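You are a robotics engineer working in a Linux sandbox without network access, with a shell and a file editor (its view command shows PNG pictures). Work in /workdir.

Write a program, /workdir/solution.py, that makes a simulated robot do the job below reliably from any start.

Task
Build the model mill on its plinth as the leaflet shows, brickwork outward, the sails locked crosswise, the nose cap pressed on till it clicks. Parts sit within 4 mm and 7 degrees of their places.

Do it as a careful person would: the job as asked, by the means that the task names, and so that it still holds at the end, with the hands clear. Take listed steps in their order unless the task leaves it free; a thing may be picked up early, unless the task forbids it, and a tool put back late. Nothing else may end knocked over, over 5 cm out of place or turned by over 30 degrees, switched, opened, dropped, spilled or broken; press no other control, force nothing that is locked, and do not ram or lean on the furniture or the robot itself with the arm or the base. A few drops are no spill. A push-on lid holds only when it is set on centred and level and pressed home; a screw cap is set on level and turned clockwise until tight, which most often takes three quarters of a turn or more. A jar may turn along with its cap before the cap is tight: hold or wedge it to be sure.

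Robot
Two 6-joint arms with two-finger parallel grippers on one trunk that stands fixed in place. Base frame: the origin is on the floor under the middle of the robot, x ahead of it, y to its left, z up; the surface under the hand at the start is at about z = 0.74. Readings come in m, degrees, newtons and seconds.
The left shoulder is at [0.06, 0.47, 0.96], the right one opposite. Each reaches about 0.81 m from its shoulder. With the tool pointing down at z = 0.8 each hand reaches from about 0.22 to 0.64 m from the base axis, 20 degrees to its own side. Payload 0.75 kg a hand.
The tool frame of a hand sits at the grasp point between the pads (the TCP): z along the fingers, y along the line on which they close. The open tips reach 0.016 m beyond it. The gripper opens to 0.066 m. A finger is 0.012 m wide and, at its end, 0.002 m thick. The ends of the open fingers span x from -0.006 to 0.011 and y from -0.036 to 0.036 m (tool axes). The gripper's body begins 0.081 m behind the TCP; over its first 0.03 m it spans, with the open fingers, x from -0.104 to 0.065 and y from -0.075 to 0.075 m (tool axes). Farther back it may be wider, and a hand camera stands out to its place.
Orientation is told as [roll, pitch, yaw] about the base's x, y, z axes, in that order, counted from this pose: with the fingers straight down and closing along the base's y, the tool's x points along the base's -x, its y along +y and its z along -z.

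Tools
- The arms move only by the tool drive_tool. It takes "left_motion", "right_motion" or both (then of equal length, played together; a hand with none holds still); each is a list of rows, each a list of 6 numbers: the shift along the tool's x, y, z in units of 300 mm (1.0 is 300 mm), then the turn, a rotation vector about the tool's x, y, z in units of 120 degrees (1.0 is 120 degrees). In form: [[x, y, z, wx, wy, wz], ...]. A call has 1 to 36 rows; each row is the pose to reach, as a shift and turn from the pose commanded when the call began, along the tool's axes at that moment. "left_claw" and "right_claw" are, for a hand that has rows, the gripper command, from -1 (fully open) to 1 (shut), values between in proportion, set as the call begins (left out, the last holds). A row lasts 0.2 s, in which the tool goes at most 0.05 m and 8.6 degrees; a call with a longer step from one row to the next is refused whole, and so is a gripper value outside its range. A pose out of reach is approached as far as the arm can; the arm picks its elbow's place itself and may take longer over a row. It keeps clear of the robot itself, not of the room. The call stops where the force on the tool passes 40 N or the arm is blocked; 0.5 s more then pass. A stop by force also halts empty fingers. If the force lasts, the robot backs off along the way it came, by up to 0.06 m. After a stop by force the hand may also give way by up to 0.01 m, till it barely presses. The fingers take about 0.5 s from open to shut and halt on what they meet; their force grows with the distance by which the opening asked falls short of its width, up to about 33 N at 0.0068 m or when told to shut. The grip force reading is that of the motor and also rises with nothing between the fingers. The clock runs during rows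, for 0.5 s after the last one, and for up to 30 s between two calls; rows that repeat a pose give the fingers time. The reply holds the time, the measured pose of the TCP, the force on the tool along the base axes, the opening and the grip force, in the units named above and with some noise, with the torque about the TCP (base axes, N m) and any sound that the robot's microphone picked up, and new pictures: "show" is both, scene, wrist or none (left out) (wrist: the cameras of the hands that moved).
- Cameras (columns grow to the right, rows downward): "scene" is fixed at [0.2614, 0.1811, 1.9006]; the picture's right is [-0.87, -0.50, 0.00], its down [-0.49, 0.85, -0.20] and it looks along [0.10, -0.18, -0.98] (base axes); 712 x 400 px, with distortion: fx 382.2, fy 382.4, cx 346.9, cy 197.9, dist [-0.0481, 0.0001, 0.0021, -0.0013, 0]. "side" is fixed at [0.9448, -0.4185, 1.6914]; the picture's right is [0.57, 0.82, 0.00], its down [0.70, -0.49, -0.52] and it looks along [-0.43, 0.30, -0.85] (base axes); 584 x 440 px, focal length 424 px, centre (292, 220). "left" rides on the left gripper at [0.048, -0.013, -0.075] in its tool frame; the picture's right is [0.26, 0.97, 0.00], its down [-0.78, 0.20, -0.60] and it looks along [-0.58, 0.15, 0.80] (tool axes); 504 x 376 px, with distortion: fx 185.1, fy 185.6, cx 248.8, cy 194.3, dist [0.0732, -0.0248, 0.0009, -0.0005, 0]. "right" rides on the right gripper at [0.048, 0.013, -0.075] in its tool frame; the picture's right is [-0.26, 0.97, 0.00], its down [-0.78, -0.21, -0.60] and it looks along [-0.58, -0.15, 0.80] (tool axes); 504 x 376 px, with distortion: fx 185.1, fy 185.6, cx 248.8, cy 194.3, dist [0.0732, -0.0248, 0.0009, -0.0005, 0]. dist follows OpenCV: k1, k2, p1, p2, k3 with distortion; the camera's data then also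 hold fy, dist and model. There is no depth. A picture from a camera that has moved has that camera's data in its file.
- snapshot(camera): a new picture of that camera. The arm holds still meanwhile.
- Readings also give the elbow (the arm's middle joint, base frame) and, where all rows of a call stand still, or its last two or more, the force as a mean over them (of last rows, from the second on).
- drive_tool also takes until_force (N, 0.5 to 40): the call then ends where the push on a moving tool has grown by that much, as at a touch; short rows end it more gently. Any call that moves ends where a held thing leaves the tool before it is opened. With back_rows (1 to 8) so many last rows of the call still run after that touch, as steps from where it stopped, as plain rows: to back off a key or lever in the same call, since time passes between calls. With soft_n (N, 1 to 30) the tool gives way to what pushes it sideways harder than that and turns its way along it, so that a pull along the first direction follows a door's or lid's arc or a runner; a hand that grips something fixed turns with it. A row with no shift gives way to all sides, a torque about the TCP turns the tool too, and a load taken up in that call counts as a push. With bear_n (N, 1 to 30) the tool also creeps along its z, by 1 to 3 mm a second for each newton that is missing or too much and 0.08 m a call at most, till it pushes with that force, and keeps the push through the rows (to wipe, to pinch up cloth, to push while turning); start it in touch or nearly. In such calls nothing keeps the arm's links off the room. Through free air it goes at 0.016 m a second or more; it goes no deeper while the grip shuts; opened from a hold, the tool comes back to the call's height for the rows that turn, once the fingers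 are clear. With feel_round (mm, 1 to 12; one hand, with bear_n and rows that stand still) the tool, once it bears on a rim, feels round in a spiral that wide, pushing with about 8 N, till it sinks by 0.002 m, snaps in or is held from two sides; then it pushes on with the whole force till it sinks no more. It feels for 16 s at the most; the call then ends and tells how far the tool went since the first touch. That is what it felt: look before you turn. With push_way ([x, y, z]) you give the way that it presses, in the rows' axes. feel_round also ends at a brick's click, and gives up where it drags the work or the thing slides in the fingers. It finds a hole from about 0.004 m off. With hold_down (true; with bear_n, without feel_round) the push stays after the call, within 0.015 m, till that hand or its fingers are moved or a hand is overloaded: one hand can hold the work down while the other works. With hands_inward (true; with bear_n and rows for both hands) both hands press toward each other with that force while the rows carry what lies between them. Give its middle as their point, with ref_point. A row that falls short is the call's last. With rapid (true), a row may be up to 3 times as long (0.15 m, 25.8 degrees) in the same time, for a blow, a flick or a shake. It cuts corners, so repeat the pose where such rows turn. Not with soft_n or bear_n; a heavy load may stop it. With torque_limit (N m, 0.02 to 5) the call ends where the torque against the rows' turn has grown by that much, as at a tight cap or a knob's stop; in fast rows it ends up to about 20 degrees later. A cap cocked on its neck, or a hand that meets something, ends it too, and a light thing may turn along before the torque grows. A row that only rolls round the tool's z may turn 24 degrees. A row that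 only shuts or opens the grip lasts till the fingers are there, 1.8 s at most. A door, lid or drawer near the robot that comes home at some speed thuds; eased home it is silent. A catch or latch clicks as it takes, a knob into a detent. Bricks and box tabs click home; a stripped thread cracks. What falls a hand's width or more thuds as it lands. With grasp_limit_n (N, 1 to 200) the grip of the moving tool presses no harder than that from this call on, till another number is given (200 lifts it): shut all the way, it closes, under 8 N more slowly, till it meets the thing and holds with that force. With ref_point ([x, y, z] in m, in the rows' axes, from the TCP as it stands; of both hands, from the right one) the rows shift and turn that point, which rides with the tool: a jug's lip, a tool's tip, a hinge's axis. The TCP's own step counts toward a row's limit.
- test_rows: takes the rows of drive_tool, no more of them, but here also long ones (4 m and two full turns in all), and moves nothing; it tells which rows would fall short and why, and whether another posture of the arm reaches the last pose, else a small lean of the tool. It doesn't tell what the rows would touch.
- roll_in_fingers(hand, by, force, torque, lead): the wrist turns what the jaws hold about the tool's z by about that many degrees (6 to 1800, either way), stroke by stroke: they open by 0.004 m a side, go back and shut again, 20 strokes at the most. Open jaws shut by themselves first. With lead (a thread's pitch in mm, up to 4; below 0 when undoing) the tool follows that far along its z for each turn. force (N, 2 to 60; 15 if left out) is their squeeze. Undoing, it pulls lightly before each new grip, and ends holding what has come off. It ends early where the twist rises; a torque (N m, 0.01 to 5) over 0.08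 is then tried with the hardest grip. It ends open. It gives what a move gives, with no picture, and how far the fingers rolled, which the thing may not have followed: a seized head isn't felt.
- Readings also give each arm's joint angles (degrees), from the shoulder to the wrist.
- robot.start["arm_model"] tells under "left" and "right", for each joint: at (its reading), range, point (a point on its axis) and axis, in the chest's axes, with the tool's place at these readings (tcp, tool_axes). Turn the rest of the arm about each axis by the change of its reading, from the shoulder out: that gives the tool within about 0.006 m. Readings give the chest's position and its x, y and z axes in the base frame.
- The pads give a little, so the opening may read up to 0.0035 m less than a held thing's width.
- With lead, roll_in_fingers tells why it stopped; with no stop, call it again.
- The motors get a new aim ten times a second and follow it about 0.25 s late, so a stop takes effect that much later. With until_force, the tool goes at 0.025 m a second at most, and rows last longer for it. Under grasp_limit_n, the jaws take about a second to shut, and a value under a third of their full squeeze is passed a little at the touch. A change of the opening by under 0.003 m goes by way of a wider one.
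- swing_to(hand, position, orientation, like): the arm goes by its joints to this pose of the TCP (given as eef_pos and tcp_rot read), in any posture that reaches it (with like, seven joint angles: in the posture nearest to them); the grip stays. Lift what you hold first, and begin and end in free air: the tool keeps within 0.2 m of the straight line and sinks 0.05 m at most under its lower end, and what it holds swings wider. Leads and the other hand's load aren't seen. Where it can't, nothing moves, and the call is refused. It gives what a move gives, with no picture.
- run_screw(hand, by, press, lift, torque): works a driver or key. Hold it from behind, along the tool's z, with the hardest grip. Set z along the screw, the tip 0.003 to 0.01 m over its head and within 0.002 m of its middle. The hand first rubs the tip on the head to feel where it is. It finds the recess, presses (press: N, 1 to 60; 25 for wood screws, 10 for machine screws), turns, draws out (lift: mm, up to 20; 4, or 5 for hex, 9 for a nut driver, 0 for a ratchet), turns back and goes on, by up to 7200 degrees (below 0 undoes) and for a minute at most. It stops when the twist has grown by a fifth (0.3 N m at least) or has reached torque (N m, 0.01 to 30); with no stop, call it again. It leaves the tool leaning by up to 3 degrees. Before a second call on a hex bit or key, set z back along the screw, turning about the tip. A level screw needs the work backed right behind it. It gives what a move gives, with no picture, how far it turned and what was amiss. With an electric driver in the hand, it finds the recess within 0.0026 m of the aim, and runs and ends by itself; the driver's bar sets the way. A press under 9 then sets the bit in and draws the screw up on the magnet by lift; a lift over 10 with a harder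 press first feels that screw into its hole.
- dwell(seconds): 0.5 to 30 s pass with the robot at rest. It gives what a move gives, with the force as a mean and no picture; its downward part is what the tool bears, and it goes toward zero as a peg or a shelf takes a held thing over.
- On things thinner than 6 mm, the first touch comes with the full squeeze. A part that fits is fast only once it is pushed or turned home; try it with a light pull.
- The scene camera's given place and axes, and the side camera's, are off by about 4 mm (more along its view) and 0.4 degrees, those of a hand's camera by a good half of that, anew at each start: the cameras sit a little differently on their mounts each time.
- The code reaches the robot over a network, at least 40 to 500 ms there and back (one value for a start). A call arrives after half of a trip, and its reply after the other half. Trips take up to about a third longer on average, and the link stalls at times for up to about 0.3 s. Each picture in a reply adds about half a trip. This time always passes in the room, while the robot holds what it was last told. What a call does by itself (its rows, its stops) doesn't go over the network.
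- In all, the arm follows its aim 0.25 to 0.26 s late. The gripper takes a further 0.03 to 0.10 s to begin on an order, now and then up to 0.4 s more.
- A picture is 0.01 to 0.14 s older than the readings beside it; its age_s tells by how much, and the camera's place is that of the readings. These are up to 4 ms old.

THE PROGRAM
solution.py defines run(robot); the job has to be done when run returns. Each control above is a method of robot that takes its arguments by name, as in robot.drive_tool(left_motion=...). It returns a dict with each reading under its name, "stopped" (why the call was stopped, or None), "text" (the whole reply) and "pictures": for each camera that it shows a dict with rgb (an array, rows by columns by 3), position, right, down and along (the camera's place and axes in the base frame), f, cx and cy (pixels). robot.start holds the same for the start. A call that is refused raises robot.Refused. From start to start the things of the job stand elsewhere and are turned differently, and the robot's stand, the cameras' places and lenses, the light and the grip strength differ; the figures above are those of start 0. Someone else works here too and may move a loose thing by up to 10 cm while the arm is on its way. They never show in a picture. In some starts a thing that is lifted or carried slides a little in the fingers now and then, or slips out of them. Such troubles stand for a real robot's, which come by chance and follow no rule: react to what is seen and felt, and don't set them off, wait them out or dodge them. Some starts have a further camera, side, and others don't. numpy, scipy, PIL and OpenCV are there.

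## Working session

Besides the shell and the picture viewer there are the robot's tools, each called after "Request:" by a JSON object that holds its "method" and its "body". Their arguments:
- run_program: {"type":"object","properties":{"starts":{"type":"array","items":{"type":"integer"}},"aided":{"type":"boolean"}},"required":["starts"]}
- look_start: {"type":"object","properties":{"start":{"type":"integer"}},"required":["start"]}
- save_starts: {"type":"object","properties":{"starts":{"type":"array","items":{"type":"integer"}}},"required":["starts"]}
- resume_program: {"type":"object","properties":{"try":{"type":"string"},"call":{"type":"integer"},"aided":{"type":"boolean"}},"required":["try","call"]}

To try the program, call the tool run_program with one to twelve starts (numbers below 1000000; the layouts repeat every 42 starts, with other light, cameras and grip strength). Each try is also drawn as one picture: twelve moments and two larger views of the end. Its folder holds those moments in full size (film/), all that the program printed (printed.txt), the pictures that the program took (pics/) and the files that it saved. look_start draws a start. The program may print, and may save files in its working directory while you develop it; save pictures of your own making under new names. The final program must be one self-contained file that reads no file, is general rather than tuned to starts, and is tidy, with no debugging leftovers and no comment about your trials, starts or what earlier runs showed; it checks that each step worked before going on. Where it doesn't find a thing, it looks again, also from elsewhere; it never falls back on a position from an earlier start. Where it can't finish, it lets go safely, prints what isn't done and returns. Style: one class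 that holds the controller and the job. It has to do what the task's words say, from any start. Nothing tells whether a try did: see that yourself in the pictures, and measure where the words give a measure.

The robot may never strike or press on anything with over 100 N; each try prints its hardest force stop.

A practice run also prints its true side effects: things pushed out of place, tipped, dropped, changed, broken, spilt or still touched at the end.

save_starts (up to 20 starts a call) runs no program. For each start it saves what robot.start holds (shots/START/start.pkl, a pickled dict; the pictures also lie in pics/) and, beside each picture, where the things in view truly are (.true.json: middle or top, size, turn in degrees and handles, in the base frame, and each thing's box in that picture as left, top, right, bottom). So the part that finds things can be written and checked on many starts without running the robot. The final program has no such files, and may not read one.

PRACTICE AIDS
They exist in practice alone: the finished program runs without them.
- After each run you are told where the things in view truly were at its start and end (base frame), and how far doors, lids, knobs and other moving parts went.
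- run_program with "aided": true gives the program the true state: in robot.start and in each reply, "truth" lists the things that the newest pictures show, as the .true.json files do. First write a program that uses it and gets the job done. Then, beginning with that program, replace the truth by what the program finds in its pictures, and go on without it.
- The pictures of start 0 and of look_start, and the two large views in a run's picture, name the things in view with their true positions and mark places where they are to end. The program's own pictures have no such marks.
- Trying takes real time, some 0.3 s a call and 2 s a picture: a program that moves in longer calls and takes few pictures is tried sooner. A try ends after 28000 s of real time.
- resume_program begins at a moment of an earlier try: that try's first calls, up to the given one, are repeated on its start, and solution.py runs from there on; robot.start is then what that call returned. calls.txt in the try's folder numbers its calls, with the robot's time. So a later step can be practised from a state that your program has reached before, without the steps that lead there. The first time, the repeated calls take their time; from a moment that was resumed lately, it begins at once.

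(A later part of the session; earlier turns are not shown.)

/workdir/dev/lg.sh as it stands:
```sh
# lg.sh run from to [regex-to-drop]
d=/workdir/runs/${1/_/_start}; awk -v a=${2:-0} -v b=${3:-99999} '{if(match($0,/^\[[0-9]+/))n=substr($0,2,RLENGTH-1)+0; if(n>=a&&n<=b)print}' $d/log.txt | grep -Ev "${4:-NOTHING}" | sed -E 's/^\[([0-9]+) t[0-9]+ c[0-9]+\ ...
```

```bash
cd /workdir && bash dev/lg.sh 029_179 965 1042 ' look ' | cut -c1-220 | head -70; echo; bash dev/lg.sh 029_181 535 560 ' look ' | cut -c1-260
```

```text
975 braced cost 1.6 gap 53.4 [-33 49.4 79.5 -108.6 74 133.3]
976 squeeze 2 [. . .] [2.8 -.3 .5 -.2 -.4 -.5] brace [-.1 -.4 0] F [-3.9 -5 .6] [1.6 .3 -.2]
977 squeeze 4 [.05 .28 .01] [3 -.1 0 -.1 -.4 -.6] brace [-.3 -.6 .1] F [-6.2 -2.3 -.1] [3.3 .8 -.4]
978 squeeze 6 [ .27  .74 09] [3.1 -.4 -.8 -.3 -.4 -.7] brace [-.9 -1 .2] F [-9.7 -3.7 1.5] [8.8 -1 -.2]
979 squeeze 8 [ 1.02  1.54 -.25] [3.2 .2 -1.6 -.6 -.1 -.9] brace [-.8 -.3 .1] F [-14.6 -7.4 2.3] [11.9 1.6 -.5]
980 squeeze 10 [ 1.66  1.82 -.36] [3.6 .6 -2 -.6 -.3 -.9] brace [-.2 -.2 .1] F [-16.2 -6.5 2.3] [17.9 -.2 -.4]
   SOUND 981 heard: snap
981 TROUBLE stopped in row 6 (left hand): the arm was blocked; the commanded pose is now the measured one add/fit/fit/click/squeeze/check_move
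986 STEP nose cap
991 inspect nose cap .82 [-6.9 -2.5 .8 2.3 -.6 1.2] at [-73.8 3.9 206.9] up [1 0 0] az 153
991 take left nose cap cost .3 w 18 slant 0 at [0 0 8.5] dir [-.9 -.2 -.3]
1009 took gap 16.8 16.8 [-.5 .6 -.2 0 -.1 0]
1009 fit nose cap left [-59.2 34.4 58.3 12.2 68.7 121.5]
1026 braced cost 2.2 gap 53.6 [30.1 39.1 81.3 95.4 58.5 -116.8]
1027 squeeze 2 [. . .] [.6 -.6 -.3 -.1 .2 .5] brace [0 -.1 .2] F [-5.3 .4 -2.4] [3 -.8 -.5]
1029 squeeze 0 [.5 -.2 -.8 -.1 .2 .4] brace [.6 .3 .6] F [-.4 1 -1.9] [-.2 .5 -.2]
1038 left [-.4 -.4 -.8 -1.3 .8 0] base [-.1 2.3 .4 .4 -1.5 3]
1038 DONE nose cap [-.1 -1.7 -.2 -1 .3 -1.6]
1042 END 20 nose cap 283

535 saw [-1.5 -.7 8.9 -.4 0 -.1] v1 [-1.4 -1.9 9.1] base [2.9 -.4 .2 .1 .2 .8]
541 lined [-.1 -.3 11.3 -.2 -.1 -.3]
543 saw [.9 1.6 12.4 -.6 -.3 .1] v1 [1.5 1.9 12] base [2.9 -.4 -.3 0 0 1.3]
552 TROUBLE stopped in row 5 (right hand): the force on the tool passed its limit at 40 N (the readings are from after the stop); the commanded pose is now the measured o
553 STEP back railing
553 change pass [-108.4 34.1 154.6] up [.6 -.2 .8]
560 take left front railing cost 7.8 w 4 slant 0 at [38.6 0 17] dir [-.9 0 -.5]
```

```bash
cd /workdir && cat src/h_plan.py && cat src/f_motion.py
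```

```text
    # ------------------------------------------------------------ planning

    def step_named(self, name):
        return next(step for step in self.steps if step.name == name)

    def seat(self, step):
        """Where the step's part belongs; the light sail goes crosswise to the dark one, however that has turned."""
        base = self.where(self.built[step.base]) if step.base in self.built else self.seat(self.step_named(step.base))
        seat = base @ step.seat
        if step.name == "light sail" and "dark sail" in self.built:
            return frames_of(seat[:3, 3], -self.built["dark sail"].value[:3, 0], seat[:3, 2])
        return seat

    def drawn_place(self, step):
        """Where the leaflet has the step's part, whatever play there is in the parts below."""
        return (self.plinth.value if step.base == "plinth" else self.drawn_place(self.step_named(step.base))) @ step.seat

    def depth_in(self, step, thing):
        """How far the thing has entered the step's seat; nought if it is elsewhere."""
        x, y, z = carry(inverse(self.seat(step)), self.middle(thing)) - thing.model.centre
        return max(thing.model.entry - z, 0) * (np.hypot(x, y) < 6 * MM and z > -5 * MM)

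    def threaded(self, thing):
        """Whether the thing stays on the shaft by itself."""
        if "head" not in self.built:
            return False
        x, y, z = carry(inverse(self.built["head"].value) @ self.where(thing), thing.model.balance) - SHAFT_TIP
        return np.hypot(y, z) < 6 * MM and (3 * MM < x < 60 * MM or self.clicked and thing is self.parts[-1])

    def open_steps(self, thing):
        """The steps whose seats are ready for the thing."""
        return [step for step in self.steps
                if step.model is thing.model and step.base in self.built and step.name not in self.built]

    def way_out(self, thing):
        """The shift that frees a part from where it lies, or from a seat in which it sits amiss.
        Nothing is drawn off the shaft, for the mill would come along."""
        for step in self.open_steps(thing):
            if self.depth_in(step, thing):
                return self.seat(step)[:3, 2] * (self.depth_in(step, thing) + HOVER) * (not self.threaded(thing))
        return Z * LIFT

    def reach_costs(self, arm, thing, tools, widths, way):
        """The cost of having the hand on the thing at these poses, with room to back off and to shift the given way."""
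        stations = tools, tools @ pose(-Z * STANDOFF), shifted(tools, way / 2), shifted(tools, way)
        postures = self.postures(arm, np.array(stations))
        costs = posture_cost(postures).max(0) + 0.4 * (1 + tools[..., 2, 2]) + 0.2 * np.abs(postures[0, ..., 3])
        fine = np.isfinite(costs) & (np.ptp(postures, axis=0).max(-1) < 50 * DEG)
        costs[~fine] = np.inf
        costs += self.failures * self.random.random(costs.shape)
        if fine.any():
            balls = self.arm_balls(arm, postures[:, fine], opening(np.broadcast_to(widths, fine.shape)[fine]))
            costs[fine] += crowding(self.clearance(balls[..., None, :], [thing], 24 * MM), balls).max(0)
        return costs

    def seating_costs(self, arm, step, thing, tools, widths):
        """The cost of seating the thing with these grasps; it is higher where a small slip would put the seat out of reach."""
        seat = self.seat(step)
        tools, way = seat @ thing.model.likenesses[:, None] @ tools, seat[:3, 2] * (thing.model.entry + HOVER)
        slipped = self.postures(arm, np.array([tools @ place(z=3) @ swung(turn) for turn in (-4, 4)]))
        return self.reach_costs(arm, thing, tools, widths, way) + 1.5 * np.isinf(posture_cost(slipped)).sum(0)

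    def costs_to_go(self, step, thing, changes, parking=False):
        """For each arm and grasp, the cost of seating the thing with at most so many changes of grasp."""
        model, grasps = thing.model, grasps_of(thing.model)
        costs = np.array([self.seating_costs(arm, step, thing, grasps.tools, grasps.widths).min(0) for arm in self.arms])
        costs += grasps.costs
        if changes and grasps.passing is None:
            grasps.passing = np.array([passing_costs(model, *grasp).min(0) for grasp in zip(grasps.tools, grasps.widths)])
            grasps.down, grasps.up = (next(laying_costs(model, grasps.tools, grasps.widths, down)) for down in (True, False))
        for _ in range(changes):
            by_laying = (grasps.down.min(1) + (grasps.up.min(1) + costs.min(0)).min(1, keepdims=True)).min(0)
            costs = np.minimum(np.minimum(costs, by_laying), (grasps.passing + costs[::-1, None]).min(2))
        return np.array([by_laying] * 2) if parking else costs

    def cheapest_pick(self, things, to_go):
        """The best way to take up one of the like things: cost, thing, arm and grasp (tool's pose, width, slant)."""
        likenesses, grasps = things[0].model.likenesses, grasps_of(things[0].model)
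        best = np.inf, None, None, None
        choices = itertools.product(zip(MAKESHIFTS, grasps.extras), things, zip(self.arms, to_go))
        for (how, extras), thing, (arm, more) in choices:
            costs = extras + grasps.costs + more
            worth = costs < best[0]
            if worth.any():
                tools = makeshift(likenesses[:, None] @ grasps.tools, grasps.widths, *how)[:, worth]
                widths = grasps.widths[worth]
                costs = costs[worth] + self.reach_costs(arm, thing, self.where(thing) @ tools, widths, self.way_out(thing))
                index = np.unravel_index(costs.argmin(), costs.shape)
                if costs[index] < best[0]:
                    best = costs[index], thing, arm, (tools[index], widths[index[1]], how[0])
        return best

    def choose_pick(self, step, things, parking=False):
        best = (np.inf,) if parking else self.cheapest_pick(things, self.costs_to_go(step, things[0], 0))
        if best[0] > PASSING + 2:
            best = self.cheapest_pick(things, self.costs_to_go(step, things[0], 3, parking))
        self.plan_cost = best[0], 0  # DEV
        return best

    @contextlib.contextmanager
    def with_mill_before(self, step, without=()):
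        """Plans as if the mill stood as it will when the step's turn comes, and the given things were gone."""
        room, gone = self.room, [thing for thing in without if thing.known]
        self.room = room + [(earlier.model, self.seat(earlier)) for earlier in self.steps[:self.steps.index(step)]]
        for thing in gone:
            thing.known = False
        try:
            yield
        finally:
            self.room = room
            for thing in gone:
                thing.known = True

    def taking_costs(self, step, thing):
        """The cost of taking the step's part from where it lies, once the earlier parts are out of the way:
        before the mill is begun, and at the part's turn."""
        costs = []
        for stage in (self.steps[0], step):
            with self.with_mill_before(stage, self.parts[:self.steps.index(step)]):
                costs.append(self.cheapest_pick([thing], (0, 0))[0])
        return costs

    def free_spots(self, thing, radius):
        """Places on the mat with so much room round them, the nearer ones first."""
        reach = MAT_HALF - radius - 15 * MM
        spots = carry(self.mat.value, level_grid(*zip(-reach, reach), 15 * MM).reshape(-1, 3))
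        patch = level_grid(*[span(2 * radius + 20 * MM)] * 2, 8 * MM).reshape(-1, 3) + Z * 6 * MM
        patch = patch[np.linalg.norm(patch, axis=1) < radius + 12 * MM]
        spots = spots[self.clearance(np.insert(spots[:, None] + patch, 3, 0, 2), [thing]) > 5 * MM]
        chosen = []
        for spot in spots[np.argsort(np.linalg.norm(spots[:, :2] - [0.3, 0], axis=1))]:
            if all(np.linalg.norm(spot - other) > 50 * MM for other in chosen):
                chosen.append(spot)
        return np.reshape(chosen[:20], (-1, 3))

    def lowest_release(self, thing):
        """For a part that cannot be laid down as it is held: the pose over the mat from which it has least far to fall."""
        arm, corners = thing.holder, np.insert(carry(thing.value, thing.model.corners), 3, 2 * MM, 1)
        tools = centred_at(thing.model, self.free_spots(thing, 35 * MM), ANY_TURNS) @ inverse(thing.value)
        lifts = self.mat.value[2, 3] + MM - (hand_at(tools, opening(arm.width), corners) @ [0, 0, 1, -1]).min(-1)
        tools = shifted(tools, np.outer(lifts, Z))
        costs = 99 + lifts / (3 * MM) + self.reach_costs(arm, thing, tools, arm.width, Z * LIFT)
        for k in np.argsort(costs)[:np.isfinite(costs).sum()]:
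            if self.clearance(hand_at(tools[k], arm.width, self.load_balls(arm)), [thing]) > -MM:
                return costs[k], tools[k] @ thing.value, None
        return np.inf, None, None

    def cheapest_change(self, thing, costs, leaving, taking, way):
        """The best of the poses at which one grasp leaves the thing and one of those priced in `costs` takes it:
        cost, pose, and the new grasp."""
        giver, grasps, best = thing.holder, grasps_of(thing.model), (np.inf, None, None)
        giving = self.reach_costs(giver, thing, leaving @ inverse(thing.value), giver.width, way)
        leaving, taking, giving = leaving[giving < 6], taking[giving < 6], giving[giving < 6]
        for index in zip(*np.unravel_index(np.argsort(costs, None)[:30 * bool(len(giving))], costs.shape)):
            if costs[index] + giving.min() + 1.5 < best[0]:
                tool, width = thing.model.likenesses[index[1]] @ grasps.tools[index[2]], grasps.widths[index[2]]
                both = costs[index] + giving + self.reach_costs(self.arms[index[0]], thing, taking @ tool, width, way)
                if both.min() < best[0]:
                    best = both.min(), leaving[both.argmin()], (tool, width, 0)
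        return best

    def choose_change(self, step, thing, parking=False):
        """How to get a better grasp on a held thing: the cost, its pose for the change, and the other hand's
        grasp on it there, or None if it is to be laid down."""
        model, grasps, giver = thing.model, grasps_of(thing.model), thing.holder
        held, to_go = inverse(thing.value), self.costs_to_go(step, thing, 2)[:, None]
        passing, best = passing_costs(model, held, giver.width) + to_go, (np.inf, None, None)
        passing[self.arms.index(giver)] = np.inf
        if np.isfinite(passing.min()) and not parking:
            frames = centred_at(model, carry(self.mat.value, MEETING_PLACES), ANY_TURNS)
            best = self.cheapest_change(thing, passing, frames, frames, 0 * Z)
        downs, ups = laying_costs(model, held[None], giver.width, True)
        laying = [down.min() + up + grasps.costs + to_go for down, up in zip(downs, grasps.up)]
        for k in np.argsort([costs.min() for costs in laying]):
            if laying[k].min() < best[0]:
                likeness, spots, rest = downs[k].argmin(), self.free_spots(thing, model.radius), model.rests[k]
                flat, tilted = (rest @ tilt @ model.likenesses[likeness, :3, :3]
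                                for tilt in (np.eye(3), turn_onto(ups[k, likeness, 0], rest[2])))
                hand = (hand_at(shifted(held, -model.centre), opening(giver.width)) @ np.r_[tilted[2], -1]).min()
                low, high = (-((model.corners - model.centre) @ turn[2]).min() for turn in (flat, tilted))
                high = np.clip(MM - hand, high, high + LET_FALL + 2 * MM)
                leaving = centred_at(model, spots + Z * high, spins(24)[:, :3, :3] @ tilted)
                taking = centred_at(model, spots + Z * (low + 2 * MM), spins(24)[:, :3, :3] @ flat)
                cost, frame, _ = self.cheapest_change(thing, laying[k], leaving, taking, Z * LIFT)
                best = min(best, (cost, frame, None), key=lambda choice: choice[0])
        return best if np.isfinite(best[0]) else self.lowest_release(thing)
    # ------------------------------------------------------------ moving

    @staticmethod
    def postures(arm, tools):
        """The joint readings at which the tool truly has these poses."""
        return joints_for(0, inverse(arm.base.value) @ tools @ nudged(np.eye(4), -arm.play.value)) - arm.error

    @staticmethod
    def arm_balls(arm, joints, gap, load=np.zeros((0, 4))):
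        frames = [arm.base.value @ frame for frame in joint_frames(0, joints + arm.error)]
        joined = np.stack([frames[k][..., :3, 3] for k in (0, 2, 3)], -2)
        centres = LIMBS[:, :3] @ joined
        limbs = np.concatenate([centres, np.broadcast_to(LIMBS[:, 3:], centres.shape[:-1] + (1,))], -1)
        other_camera = np.nonzero((SHUT_HAND[:, 0] > 30 * MM) & (SHUT_HAND[:, 1] * arm.camera.value[1, 3] < 0))[0]
        return np.concatenate([np.delete(hand_at(frames[-1], gap, load), other_camera, -2), limbs], -2)

    def body(self, arm):
        """The arm's balls as it stands."""
        return self.arm_balls(arm, arm.joints, arm.gap)

    @staticmethod
    def load_balls(arm):
        skin = carry(arm.load.value, arm.load.model.skin) if arm.load else np.zeros((0, 3))
        return np.c_[skin, np.full(len(skin), 2 * MM)]

    def clearance(self, balls, ignoring=(), enough=15 * MM, furniture=True):
        """For each set of balls, the room left to the things and the furniture."""
        flat = balls.reshape(-1, 4)
        gaps = np.full(len(flat), enough)
        low, high = (flat[:, :3] - flat[:, 3:]).min(0), (flat[:, :3] + flat[:, 3:]).max(0)
        things = [(thing.model, self.where(thing)) for thing in self.things() if thing not in ignoring]
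        for model, frame in self.room * furniture + things:
            centre = carry(frame, model.centre)
            if np.linalg.norm(centre - np.clip(centre, low, high)) < model.radius + enough:
                gaps = np.minimum(gaps, gaps_to(model, frame, flat, enough))
        return gaps.reshape(balls.shape[:-1]).min(-1)

    def arm_clearance(self, arm, postures, enough=15 * MM):
        """The room that the arm has in these postures, with what it holds and with the other arm where it is."""
        balls = self.arm_balls(arm, postures, arm.gap, self.load_balls(arm))
        return np.minimum(self.clearance(balls, [arm.load], enough), least_gap(balls, self.body(self.other(arm))))

    def send(self, arm, aims, **options):
        """Plays commanded poses as rows."""
        poses = [arm.commanded]
        for aim in aims:
            start, (distance, angle) = poses[-1], apart(poses[-1], aim)
            count = int(max(distance / 0.048, angle / (8.3 * DEG))) + 1
            poses += [nudged(start, twist_between(start, aim) * (k + 1) / count) for k in range(count)]
        poses = poses[1:]
        while poses:
            rows = [twist_between(arm.commanded, aim) / spread(300, 120) for aim in poses[:36]]
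            rows = list(itertools.takewhile(lambda row: np.abs(row).max() < 1, rows))
            reply = self.robot.drive_tool(**{f"{arm.name}_motion": np.array(rows).tolist()}, **options)
            arm.commanded, poses = poses[len(rows) - 1], poses[len(rows):]
            self.check_move(reply, [arm])

    def check_move(self, reply, arms):
        """Takes the readings, and makes sure that the move ran to its end and nothing was lost on the way."""
        self.note(reply)
        mishap = reply["stopped"] or "out of reach" in reply["text"] and "a pose was out of reach"
        for arm in arms if mishap else ():
            arm.commanded, arm.lost_aim = arm.reading if reply["stopped"] else self.aim_for(arm, arm.joints), True
        for arm, thing in [(arm, arm.load) for arm in arms if arm.load and arm.gap < EMPTY_GAP]:
            self.hand_to(thing, None)
            thing.known, mishap = False, f"the {thing.name} left the {arm.name} hand"
        if mishap:
            raise Trouble(mishap)

    @staticmethod
    def aim_for(arm, posture, way=0, force=np.zeros(3)):
        """The pose to command for a posture: it makes up for the droop, leads each joint by its friction
        the way it is to turn, and adds what presses the tool with the given force."""
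        frames = joint_frames(arm.shoulder, posture)
        torques = weight_torques(frames)
        friction = np.array([0.25, 0.22 + 0.077 * abs(torques[1]), 0.48, 0.15, 0.15, 0.3]) * DEG
        pressing = GIVE * (force @ frames[-1][:3, :3] @ tool_rates(frames)[:3])
        aim = posture - DROOP * torques + friction * way + pressing + arm.bias
        return joint_frames(arm.shoulder, np.minimum(aim, FARTHEST_AIM))[-1]

    def follow(self, arm, postures, forces=np.zeros(3)):
        """Goes through the postures, pushing with the given forces, and comes to rest in the last."""
        if not np.isfinite(postures).all():
            raise Trouble(f"the {arm.name} arm does not reach that far")
        ways = np.clip(np.diff(postures, axis=0, prepend=[arm.joints]) / (0.04 * DEG), -1, 1)
        aims = [self.aim_for(arm, *row) for row in zip(postures, ways, np.broadcast_to(forces, (len(ways), 3)))]
        self.send(arm, aims + [aims[-1], self.aim_for(arm, postures[-1])])

    def glide(self, arm, goal, step=15 * MM):
        """Moves the tool in a straight line."""
        (distance, angle), twist = apart(arm.tool, goal), twist_between(arm.tool, goal)
        count = int(max(distance / step, angle / (5 * DEG))) + 1
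        self.follow(arm, self.postures(arm, np.array([nudged(arm.tool, twist * (k + 1) / count) for k in range(count)])))

    def rub(self, arm, tools, axis, vigour, pull=np.zeros(3)):
        """Goes through the poses, swaying to and fro across the axis."""
        sideways, outward, _ = frames_of(0 * Z, tools[0, :3, 3] - arm.shoulder, axis)[:3, :3].T
        waves = np.sin(np.outer(np.arange(len(tools)), (1, 1.6)) + self.random.uniform(0, 2 * np.pi, 2))
        waves[-1] = 0
        ways = vigour * waves @ [outward, sideways]
        self.follow(arm, self.postures(arm, shifted(tools, 1.6 * MM * ways)), 0.7 * ways + pull)

    def settle(self, arm, goal, within, lenient=np.zeros(3)):
        """Brings the tool to a pose through free air, learning by how much each joint misses its aim.
        A miss counts less along the lenient direction."""
        for _ in range(4):
            miss = carry(goal, PINCH) - carry(arm.tool, PINCH)
            if np.linalg.norm(miss - 0.7 * lenient * (miss @ lenient)) < within and apart(arm.tool, goal)[1] < within / 0.05:
                break
            self.glide(arm, goal)
            arm.bias = np.clip(arm.bias + 0.2 * (self.postures(arm, goal) - arm.joints), -DEG, DEG)

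    def regain_aim(self, arm):
        """Rows count from the commanded pose, which a stop leaves unsure; a swing to the spot sets it anew."""
        aim = self.aim_for(arm, arm.joints)
        turn = Rotation.from_matrix(aim[:3, :3] @ POINTING_DOWN).as_euler("xyz", degrees=True)
        try:
            self.note(self.robot.swing_to(hand=arm.name, position=aim[:3, 3].tolist(), orientation=turn.tolist()))
            arm.commanded, arm.lost_aim = aim, False
        except self.robot.Refused:
            arm.lost_aim = True

    def set_gap(self, arm, gap, **options):
        if gap < WIDEST or arm.gap < WIDEST - MM:
            options[f"{arm.name}_claw"] = float(np.clip(1 - 2 * gap / WIDEST, -1, 1))
            self.send(arm, [arm.commanded], **options)

    @staticmethod
    def path_through(corners, step, turn):
        """Postures along straight lines between postures, so close that the tool shifts and turns by no more than given."""
        path = []
        for start, end in zip(corners, corners[1:]):
            tools = joint_frames(0, np.linspace(start, end, 5))[-1]
            count = int(4 * np.max([np.divide(apart(a, b), (step, turn)) for a, b in zip(tools, tools[1:])])) + 1
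            path += list(np.linspace(start, end, max(count, int(np.abs(end - start).max() / (2 * turn)) + 1) + 1)[1:])

    def detours(self, arm, paths):
        """Ways to prolong one of the paths: raising the arm, drawing the hand back, then whatever chance offers."""
        def raised(posture, degrees):
            return posture - np.eye(6)[1] * degrees * DEG

        def drawn(posture, shift):
            return joints_for(0, joint_frames(0, posture)[-1] @ pose(shift))

        yield from ((paths[0], raised(paths[0][0], degrees)) for degrees in (4, 12))
        yield paths[0], drawn(paths[0][0], -Z * 45 * MM)
        yield paths[-1], raised(paths[-1][-1], 15)
        while True:
            path = paths[self.random.integers(len(paths))]
            yield path, np.r_[arm.home[:3], path[-1][3:]]
            yield path, drawn(path[-1], self.random.normal(-15 * Z, 30) * MM)
            yield path, raised(path[-1], 5) + self.random.normal(0, [6, 6, 12, 12, 15, 25]) * DEG

    def route(self, arm, goal):
        """Corners of a free path to a posture, or None; near its ends it may be as close to things as they are."""
        ends = np.array([arm.joints, goal])
        places, rooms = joint_frames(0, ends)[-1][:, :3, 3], self.arm_clearance(arm, ends)
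        rooms = np.minimum(rooms - 2 * MM, 0.55 * rooms)

        def is_free(*corners):
            path = self.path_through(corners, 8 * MM, 4 * DEG)
            ramps = rooms + 0.15 * np.linalg.norm(joint_frames(0, path)[-1][:, None, :3, 3] - places, axis=2)
            return (self.arm_clearance(arm, path) > np.minimum(ramps.min(1), 12 * MM)).all()

        if is_free(*ends):
            return list(ends)
        trees = [[[end]] for end in ends]
        growths = [self.detours(arm, tree) for tree in trees]
        for side in (0, 1) * 80:
            path, via = next(growths[side])
            via = np.clip(via, LOWEST, HIGHEST)
            if np.isfinite(via).all() and is_free(path[-1], via):
                trees[side].append(path + [via])
                for mate in trees[1 - side][-3:]:
                    if is_free(via, mate[-1]):
                        return (path + [via] + mate[::-1])[::1 - 2 * side]
        return None

    def travel(self, arm, goal, may_ask=True):
        """Goes to a posture on a free path; the other arm may be asked to make way."""
        other = self.other(arm)
        if not np.isfinite(goal).all():
            raise Trouble(f"the {arm.name} arm does not reach that far")
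        room = least_gap(self.arm_balls(arm, goal, arm.gap), self.body(other))
        corners = room > 0 and self.route(arm, goal)
        if not corners and may_ask and not other.load:
            self.go_home(other)
            corners = self.route(arm, goal)
        if not corners:
            raise Trouble(f"the {arm.name} arm has no free way")
        self.take_route(arm, corners)

    def take_route(self, arm, corners):
        path = np.vstack([arm.joints, self.path_through(corners, 28 * MM if arm.load else 38 * MM, 7 * DEG)])
        self.follow(arm, np.vstack([path[:2].mean(0), path[1:-1], 0.3 * path[-2] + 0.7 * path[-1], path[-1]]))
        arm.bias = arm.bias * 0.6
        if arm.load:
            self.unsettle(arm.load, spread(0.6, 1.5))
        if arm.lost_aim and self.arm_clearance(arm, arm.joints) > 10 * MM:
            self.regain_aim(arm)

    def go_home(self, arm):
        if np.abs(arm.joints - arm.home)[:3].max() > 5 * DEG:
            self.travel(arm, np.r_[arm.home[:5], np.clip(arm.joints[5], -1.5, 1.5)], may_ask=False)

    def face(self, arm, point, distances, dislike, clear_of=None):
        """Points the hand's camera at a point; `dislike` prices the directions from there to the camera."""
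        slopes, bearings, rolls, distances = (grid.ravel()[:, None] for grid in np.meshgrid(
            np.arange(5, 90, 16) * DEG, np.arange(0, 360, 20) * DEG, np.arange(0, 360, 45) * DEG, distances))
        level = np.cos(bearings) * X + np.sin(bearings) * Y
        back, across = np.cos(slopes) * level + np.sin(slopes) * Z, np.cross(Z, level)
        tools = frames_of(point + back * distances, across * np.cos(rolls) + np.cross(back, across) * np.sin(rolls), -back)
        tools = shifted(tools, tools[:, :3, 0] * (0.25 * distances - 25 * MM))
        postures, eyes = self.postures(arm, tools), (tools @ arm.camera.value)[:, :3, 3]
        costs = posture_cost(postures) + np.abs(postures - arm.joints) @ EFFORT
        costs += dislike(unit(eyes - point)) + 15 * distances[:, 0]
        order = np.argsort(costs + self.failures * self.random.random(len(costs)))[:np.isfinite(costs).sum()]
        for batch in np.array_split(order, len(order) // 60 + 1)[:12] if len(order) else ():
            fine = self.arm_clearance(arm, postures[batch]) > 12 * MM
            if clear_of is not None:
                fine &= least_gap(self.arm_balls(arm, postures[batch], arm.gap), clear_of) > 20 * MM
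            for k in batch[fine][:8]:
                near = point + unit(eyes[[k]] - point) * 25 * MM
                hidden = any(hides(thing.model, thing.value, eyes[k], near)[0] for thing in self.things() if not thing.holder)
                corners = not hidden and self.route(arm, postures[k])
                if corners:
                    self.take_route(arm, corners)
                    return True
        return False
```

```bash
cd /workdir && grep -n "BRACES" -B1 -A3 src/b_models.py src/d_arm.py | head -40; grep -n "def storey_model" -A22 src/b_models.py; grep -n "def deck_model" -A18 src/b_models.py; grep -n "def kit" -A40 src/b_models.py; grep -n "def tools_for" -A42 src/*.py | cut -d- -f3-; ls dev; cat dev/exp_full.py
```

```text
src/b_models.py-14-# Where the head is held against the cap's push: point between the fingertips, line of closing, width, cost.
src/b_models.py:15:BRACES = [((-1, y, 20), X, 54, 0) for y in (-14, 14)] + [((53.9, 0, 35.8), Z, 47.5, 20)]
src/b_models.py-16-
src/b_models.py-17-# Ranges of log brightness, log red over green and log yellow over blue, relative to the mat.
src/b_models.py-18-COLOURS = {
112:def storey_model(width, colour):
113-    window = rectangle(6.4, (13.5, 23.9), 0, 0)
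114-    window[:, 0] = width / 2 - window[:, 2] * 3 / 37 + 0.3
115-    marks = [(moved(window, yaw=yaw), moved(X, yaw=yaw)) for yaw in QUARTERS]
116-    grips = [((0, 0, 44), Y, 24, 0), ((0, 0, 24), Y, width - 4, 1.5), ((0, 0, 24), unit(X + Y), width - 4, 1.5)]
117-    solids = [turned((width - 0.2, 0), (width - 6, 36.9), sides=8), peg(36.9, 55)]
118-    return part(solids, marks, (colour,), spins(4), [gate(18, PEG)], grips)
119-
120-
121-def head_model():
122-    shaft = turned((5.9, -27.9), (5.9, -81), (4, -83))[:, [2, 0, 1]] + Z * 22
123-    solids = [box((-27.9, 25.9), 39.8, (0, 31.9)), box((25.9, 69.8), 11.8, (12.1, 22.9)), shaft]
124-    marks = [(rectangle(24.7, 10.7, 2, 31.9), Z), (rectangle((43.6, 64.2), 4.7, 2, 22.9), Z)]
125-    grips = [((x, 0, 17), Y, 40, abs(x) / 30) for x in (0, -15, 14)] + [((38, 0, 17.5), Y, 12, 1.5), ((-20, 0, 16), Z, 32, 1)]
126-    return part(solids, marks, ("beech", "white"), spins(1), [gate(18, PEG)], grips)
127-
128-
129-def roof_model():
130-    solids = [prism(mirrored([(22.9, 0), (22.9, 9.4), (14.8, 21.1), (0, 27.9)]), 0, 53.9), box(24, 10, (-11.2, 0))]
131-    grips = [((0, 0, 14), X, 54, 0.3), ((0, 12, 15), X, 54, 0.9), ((0, 0, 5), Y, 46, 0.3), ((16, 0, 5), Y, 46, 0.9)]
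132-    grips += [((x, -3.5, 9.7), rotation(X * 30 * DEG) @ Y, 43.4, 7 + abs(x) / 10) for x in (0, -10, 10)]
133-    return part(solids, [], ("blue",), spins(2), [gate(11.5, FLIMSY_TAB, 3.5)], grips, grip_pitch=10)
134-
106:def deck_model():
107-    slots = [(moved(rectangle((56.9, 61.3), 40.9, 2, 0), yaw=yaw), Z) for yaw in QUARTERS]
108-    solids = [box(132, 132, (-7.8, 0)), peg(0, 18.1), box(70, 70, (-15.9, -7.8))]
109-    return part(solids, slots, ("brown",), spins(4), [gate(8, PEG)], [((0, 0, 7.5), Y, 24, 0), ((50, 0, -3.9), Z, 8, 2)])
110-
111-
112-def storey_model(width, colour):
113-    window = rectangle(6.4, (13.5, 23.9), 0, 0)
114-    window[:, 0] = width / 2 - window[:, 2] * 3 / 37 + 0.3
115-    marks = [(moved(window, yaw=yaw), moved(X, yaw=yaw)) for yaw in QUARTERS]
116-    grips = [((0, 0, 44), Y, 24, 0), ((0, 0, 24), Y, width - 4, 1.5), ((0, 0, 24), unit(X + Y), width - 4, 1.5)]
117-    solids = [turned((width - 0.2, 0), (width - 6, 36.9), sides=8), peg(36.9, 55)]
118-    return part(solids, marks, (colour,), spins(4), [gate(18, PEG)], grips)
119-
120-
121-def head_model():
122-    shaft = turned((5.9, -27.9), (5.9, -81), (4, -83))[:, [2, 0, 1]] + Z * 22
123-    solids = [box((-27.9, 25.9), 39.8, (0, 31.9)), box((25.9, 69.8), 11.8, (12.1, 22.9)), shaft]
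124-    marks = [(rectangle(24.7, 10.7, 2, 31.9), Z), (rectangle((43.6, 64.2), 4.7, 2, 22.9), Z)]
170:def kit():
171-    """The parts in the leaflet's order: name, model, what it sits on, its seat there, and its holders on the mat."""
172-    window_wall, railing = wall_model(20.4, (15, 37), door=False), railing_model()
173-    wall_holders = [place(-105, 170 + 50 * k, 12.4, yaw) for k in range(4) for yaw in (-30, 150)]
174-    railing_holders = [place(-95, -250 - 45 * k, 9.7) for k in range(4)]
175-
176-    def on_shaft(x, yaw=0):
177-        return pose(np.array([x, 0, 22]) * MM, -Y * 90 * DEG) @ place(yaw=yaw)
178-
179-    return [
180-        *[(f"{side} window wall", window_wall, "plinth", place(yaw=yaw) @ place(y=-39), wall_holders)
181-          for side, yaw in (("back", 90), ("right", 0))],
182-        ("door wall", wall_model(21, (9.3, 42.2), door=True), "plinth", place(-39, yaw=-90), wall_holders),
183-        ("left window wall", window_wall, "plinth", place(y=39, yaw=180), wall_holders),
184-        ("doorstep", step_model(), "plinth", place(-58), [place(-105, 385, 12, yaw) for yaw in (0, 180)]),
185-        ("deck", deck_model(), "plinth", place(z=57.4), []),
186-        *[(f"{side} railing", railing, "deck", place(yaw=yaw) @ place(y=-59.1), railing_holders)
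187-          for side, yaw in (("back", 90), ("left", 180), ("right", 0), ("front", 270))],
188-        ("wide storey", storey_model(58, "black"), "deck", place(), []),
189-        ("medium storey", storey_model(52, "white"), "wide storey", place(z=37), []),
190-        ("narrow storey", storey_model(46, "red"), "medium storey", place(z=37), []),
191-        ("head", head_model(), "narrow storey", place(z=37), []),
192-        ("fantail", fantail_model(), "head", place(53.9, 0, 23), [place(135, -40, 11.2, 90)]),
193-        ("roof", roof_model(), "head", place(z=32), [place(135, 65, 12.3, 90)]),
194-        ("ring", ring_model(), "head", on_shaft(-28.4), []),
195-        ("dark sail", sail_model(-1, "brown", [42.6]), "head", on_shaft(-57.3, -45), []),
196-        ("light sail", sail_model(1, "beech", [25.9, 10.3]), "head", on_shaft(-57.3, 45), [place(30, -305, 16.1, 90)]),
197-        ("nose cap", cap_model(), "head", on_shaft(-75), []),
198-    ]
src/d_arm.py:163:def tools_for(grips, pitch):
    """The tool's poses all round each grip's line of closing, with their widths and costs; a last resort gets twice as many."""
    found = []
    for (point, line, width, cost), side in itertools.product(grips, (1, -1)):
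        first = frames_of(0 * Z, Y if line[2] else Z, line)[:3, 1]
        ways = rotation(np.outer(np.arange(0, 360, pitch / (1 + (cost > 5))) * DEG, line)) @ first
        found += [(tool @ pose(-PINCH), width * MM, cost) for tool in frames_of(np.array(point) * MM, line * side, ways)]
    return map(np.array, zip(*found))


def grasps_of(model):
    """The ways to hold a part: the tool's poses in the part's axes, with their widths and costs."""
    if model.grasps is None:
        tools, widths, costs = tools_for(model.grips, model.grip_pitch)
        fine = np.minimum(straddles(model, tools, widths), straddles(model, tools, opening(widths))) > -1.3 * MM
        tools, widths, costs = tools[fine], widths[fine], costs[fine]
        rooms = np.array([straddles(model, makeshift(tools, widths, *how), opening(widths)) for how in MAKESHIFTS])
        x, _, z = carry_each(np.linalg.inv(tools), model.points).T
        bites = 17 * MM - np.where(np.abs(x - PINCH[0]) < 9 * MM, z, PINCH[2]).min(0) - MAKESHIFTS[:, 1:]
        twisting = 1 + (widths < THIN) * np.maximum(bites / (9 * MM), 1.2)  # a thin part held askew jams in its holder
        extras = (twisting * MAKESHIFTS[:, :1] / (14 * DEG)) ** 2 + (MAKESHIFTS[:, 1:] / (1.2 * MM)) ** 2
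        extras += (np.maximum(7 * MM - bites, 0) / MM) ** 2
        extras[(rooms < np.minimum(rooms[0] - 0.3 * MM, MM)) | (bites < 3 * MM)] = np.inf
        lengthwise = (widths < THIN) & (straddles(model, tools @ pose(-Z * 1.2 * STANDOFF), 0 * widths) < 0)
        model.grasps = Record(tools=tools, widths=widths, costs=costs, extras=extras, lengthwise=lengthwise, passing=None)
    return model.grasps


def passing_costs(model, tool, width):
    """The cost of handing a part, held so, to each grasp of the other hand, for each likeness."""
    grasps = grasps_of(model)
    takers = inverse(tool) @ model.likenesses[:, None] @ grasps.tools
    spacing = np.linalg.norm(carry_each(takers, PINCH[None])[..., 0, :] - PINCH, axis=-1) + np.abs(grasps.widths - width) / 2
    worth = (takers[..., 2, 2] < 0.4) & (spacing > 14 * MM)
    costs = np.full(worth.shape, np.inf)
    widths = np.broadcast_to(grasps.widths, worth.shape)[worth]
    gaps = least_gap(hand_at(takers[worth], widths + 6 * MM), hand_at(np.eye(4), width + 6 * MM))
    costs[worth] = np.where(gaps > 4 * MM, PASSING + 5 * np.maximum(1 - gaps / (20 * MM), 0) ** 2, np.inf)
    return costs + grasps.costs + 3 * grasps.lengthwise


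def laying_costs(model, tools, widths, letting_go):
    """The cost of laying a part down, or taking it up, for each way it can rest, each likeness and each grasp;
__pycache__
a_old.py
arm.py
ba.py
ba0.py
c.py
c_old.py
calls.py
devcls.py
dims.json
dims.py
dump.py
ends.py
exp_fan.py
exp_first.py
exp_full.py
exp_half.py
exp_noise.py
exp_roof.py
exp_survey.py
exp_tab.py
expl.py
fing.py
gates.py
harness.py
kin.py
lg.sh
m.py
off.py
rubsim.py
show.py
st.sh
stat.py
state0095.pkl
txt.py
z.py
def run(robot):
    b=Dev(Rec(robot));guarded(b,b.build)
```

```bash
cd /workdir && cat dev/devcls.py dev/off.py dev/exp_half.py dev/exp_fan.py mk.py; ls runs/029_start179 | head -50; tail -12 runs/029_start179/calls.txt | cut -c1-150
```

```text
def short(t): return ''.join(w[:4] for w in t.name.replace('window ','').split())
def vec(v): return '['+' '.join(f'{x:.1f}' for x in v)+']'
class Dev(MillBuilder):
    limit=2500
    def say(s,*a): log(f'[{s.robot.n} t{s.robot.t:.0f} c{time.process_time():.0f}]',*a)
    def study(s,v,*f,**k):
        v=super().study(v,*f,**k);s.say('  look',v.camera.name[0],' '.join(f'{short(t)}:{x:.2f}'.replace('0.','.') for t,x in v.scores.items() if t in f or x<SURE or t is s.mat))
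        if not os.environ.get('OFFLINE') and (f or not hasattr(v,'saved')):
            v.saved=1;os.makedirs('ov',exist_ok=True);cv2.imwrite(f'ov/{v.n:04d}.jpg',overlay(s,v,2,set(v.scores)|set(f)))
        return v
    def snapshot(s,c):
        v=super().snapshot(c);v.n=s.robot.n;return v
    def note(s,r): s.last=r;super().note(r)
    def report(s,w,k):
        if w[:6]=='pushed':s.vig=w[7:10];s.pushed=mmdeg(twist_between(k.seat,k.arm.tool@inverse(k.grip)))[:3];return
        a=k.thing.holder;o=[w,vec(mmdeg(s.misfit(k.step,k.thing)))]
        if w=='saw':o+=['v'+s.vig,vec(s.pushed)]
        if w!='lined':o+=['base',vec(mmdeg(twist_between(s.base0,s.built[k.step.base].value)))]
        if w[:2]=='sq':
            b=s.other(a);o=[w,vec(mmdeg(twist_between(k.seat,s.where(k.thing)))),'brace',vec((b.tool-s.braced)[:3,3]*1e3),'F',vec(s.last[a.name+'_wrist_force']),vec(s.last[b.name+'_wrist_force'])]
        s.say(' ',*o)
    def brace(s,a): super().brace(a);s.braced=a.tool;s.say(f' braced cost {s.brace_costs.min():.1f} gap',f'{a.gap*1e3:.1f}',vec(a.joints/DEG))
    def fit(s,step,t):
        s.base0=s.built[step.base].value;save_state(s,f'state{s.robot.n:04d}.pkl');s.say(' fit',step.name,t.holder.name,vec(s.postures(t.holder,s.seat(step)@inverse(t.value))/DEG));super().fit(step,t)
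    def inspect(s,t):
        try:super().inspect(t)
        finally:
            if hasattr(s,'inspected'):s.say(' inspect',t.name,f'{s.inspected[0]:.2f}',vec(mmdeg(twist_between(s.inspected[2],t.value))),'at',s.spot(t));del s.inspected
    def spot(s,t): return vec(carry(inverse(s.mat.value),s.middle(t))*1e3)+' up '+vec(s.where(t)[2,:3])+' az %.0f'%(np.arctan2(*s.where(t)[1::-1,0])/DEG)
    def take(s,arm,t,g):
        s.say(' take',arm.name,t.name,f'cost {s.plan_cost[0]:.1f} w {g[1]*1e3:.0f} slant {g[2]/DEG:.0f} at',vec(carry(g[0],PINCH)*1e3),'dir',vec(g[0][:3,2]))
        try:super().take(arm,t,g)
        finally:s.say(' took gap',f'{getattr(s,"gripped",0)*1e3:.1f} {arm.gap*1e3:.1f}',vec(mmdeg(twist_between(g[0]@pose(PINCH),inverse(t.value)@pose(PINCH)))) if t.holder is arm else '')
    def add(s,step):
        if s.robot.t>s.limit:raise TimeoutError('limit')
        s.say('STEP',step.name);save_state(s,f'state{s.robot.n:04d}.pkl');super().add(step);s.say('DONE',step.name,vec(mmdeg(twist_between(s.drawn_place(step),s.built[step.name].value))))
    def change_grasp(s,t,f,tk): s.say(' change','pass' if tk else 'lay',vec(carry(inverse(s.mat.value),f[:3,3])*1e3),'up',vec(f[2,:3]));super().change_grasp(t,f,tk)
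    def recover(s,t): s.say('TROUBLE',t,'/'.join(f.name for f in traceback.extract_tb(t.__traceback__)[3:]));o=sys.stdout;sys.stdout=None;super().recover(t);sys.stdout=o
    def search(s,t):
        s.say(' search',t.name);save_state(s,f'state{s.robot.n:04d}.pkl');super().search(t);s.say(' found',f'{t.score:.2f}',s.spot(t))
    def survey(s):
        super().survey();s.say('SURVEY',' '.join(f'{short(t)}:{t.score:.2f}'+'?'*(not t.known) for t in s.parts if t.score<.7))
def guarded(b,f):
    try:f()
    except TimeoutError:print('TIME')
    except Exception:log(traceback.format_exc());print('EXC',traceback.format_exc()[-300:])
    b.say('END',len(b.built)-1,list(b.built)[-1],resource.getrusage(0).ru_maxrss//1024)
import os,sys
os.environ['OFFLINE']='1';os.environ['OMP_NUM_THREADS']='1';os.environ['OPENBLAS_NUM_THREADS']='1'
sys.path.insert(0,'/workdir');import mk
_fn=f'/tmp/all{os.getpid()}.py';_s=mk.source()+open('/workdir/dev/harness.py').read();open(_fn,'w').write(_s);exec(compile(_s,_fn,'exec'))
def use(n): exec(compile(open(f'/workdir/dev/{n}.py').read(),f'/workdir/dev/{n}.py','exec'),globals());return globals()
def free_survey(cls,d,upto=999):
    b=cls(Replay(d));R=b.robot;done=set();b.views=[]
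    while R.i+1<len(R.L) and R.n<upto:
        k,kw,r=R.L[R.i+1]
        if k!='snapshot':b.note(getattr(R,k)());continue
        c=[c for c in b.cameras+[a.camera for a in b.arms] if c.name==kw['camera']][0]
        if c.holder and c not in done:done.add(c);b.calibrate_camera(c.holder)
        elif not b.mat.known:b.find_mat();b.find_leaflet([b.look(c) for c in b.cameras])
        else:b.views.append(b.look(c))
    return b
def _hook(t,e,tb):
    for f in traceback.extract_tb(tb)[-4:]:print(' ',f.name,f.lineno,f.line[:150])
    print(t.__name__,e)
sys.excepthook=_hook
def run(robot):
    b=Dev(Rec(robot));n=int(os.getcwd().split('start')[-1]);t0=time.time()
    if n in (1,5,8,4,6):
        b.steps[5].seat=place(z=54.8);S=[b.steps[5]]+b.steps[10:]
    else:S=b.steps[:10]
    def go():
        b.survey()
        for st in S:
            if b.robot.t>1900 or st.base not in b.built:break
            if not b.attempt(lambda:b.add(st),3):
                for a in b.arms:
                    if a.load:b.park(a.load)
    guarded(b,go)
class Fan(Dev):
    def close_on(s,arm,t,tool,w,sq=200):
        first=s.in_holder(t)
        if first:sq=s.sq
        super().close_on(arm,t,tool,w,sq);s.say('  closed',f'{arm.gap*1e3:.1f}','sq',sq,vec(mmdeg(twist_between(t.value@tool@pose(PINCH),arm.tool@pose(PINCH)))));s.snapshot(arm.camera)
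        if first and not s.failures:
            p=carry(arm.tool,np.array([.03,0,-.04]))
            if s.look_on(s.other(arm),p,lambda w:8*(w[:,2]-.25)**2+3*(w@arm.tool[:3,2])**2,.03):s.snapshot(s.other(arm).camera);s.say('  sidepic')
    def rub(s,arm,*a,**k):
        super().rub(arm,*a,**k);s.say('  gap',f'{arm.gap*1e3:.1f}')
    def take_stock(s,arm,sl):
        s.set_gap(arm,0,grasp_limit_n=200);super().take_stock(arm,sl)
    def job(s):
        s.sq=(8,200)[int(s.robot.start['left_eef_pos'][0]*1e4)%2]
        s.attempt(s.survey,3);save_state(s,'state0000.pkl')
        st=s.step_named('fantail');t=s.parts[s.steps.index(st)]
        s.attempt(lambda:s.park(s.arms[0].load or s.arms[1].load or s.pick_up(st,parking=True)),3)
        with s.with_mill_before(st):s.attempt(lambda:s.fetch(st),3)
def run(robot):
    b=Fan(Rec(robot));guarded(b,b.job)
import sys,glob
def source(final=False):
    P=[open(f).read().strip('\n') for f in sorted(glob.glob('/workdir/src/*.py'))]
    s=''.join(('\n\n' if p.startswith(' ') else '\n\n\n')*(i>0)+p for i,p in enumerate(P))+'\n'
    return ''.join(l for l in s.splitlines(True) if not(final and '# DEV' in l))
if __name__=='__main__':
    a=sys.argv[1:]
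    s=source(not a)+''.join(open(f'/workdir/dev/{n}.py').read() for n in (['harness']+a if a else []))
    open('/workdir/solution.py','w').write(s);compile(s,'s','exec');print(len(s.splitlines()),'lines')
calls.pkl
calls.txt
film
film.png
log.txt
ov
pics
printed.txt
solution.py
state0076.pkl
state0092.pkl
state0137.pkl
state0154.pkl
state0178.pkl
state0190.pkl
state0216.pkl
state0228.pkl
state0281.pkl
state0285.pkl
state0290.pkl
state0319.pkl
state0342.pkl
state0360.pkl
state0380.pkl
state0394.pkl
state0418.pkl
state0429.pkl
state0472.pkl
state0484.pkl
state0502.pkl
state0517.pkl
state0537.pkl
state0552.pkl
state0590.pkl
state0604.pkl
state0627.pkl
state0641.pkl
state0663.pkl
state0679.pkl
state0701.pkl
state0716.pkl
state0739.pkl
state0754.pkl
state0781.pkl
state0801.pkl
state0835.pkl
state0852.pkl
state0884.pkl
state0903.pkl
state0931.pkl
1031 1745.8 s drive_tool
1032 1747.8 s drive_tool
1033 1747.9 s snapshot
1034 1749.4 s drive_tool
1035 1750.5 s drive_tool
1036 1752.5 s drive_tool
1037 1752.6 s snapshot
1038 1753.1 s snapshot
1039 1756.2 s drive_tool
1040 1758.0 s drive_tool
1041 1761.2 s drive_tool
1042 1762.6 s drive_tool
```

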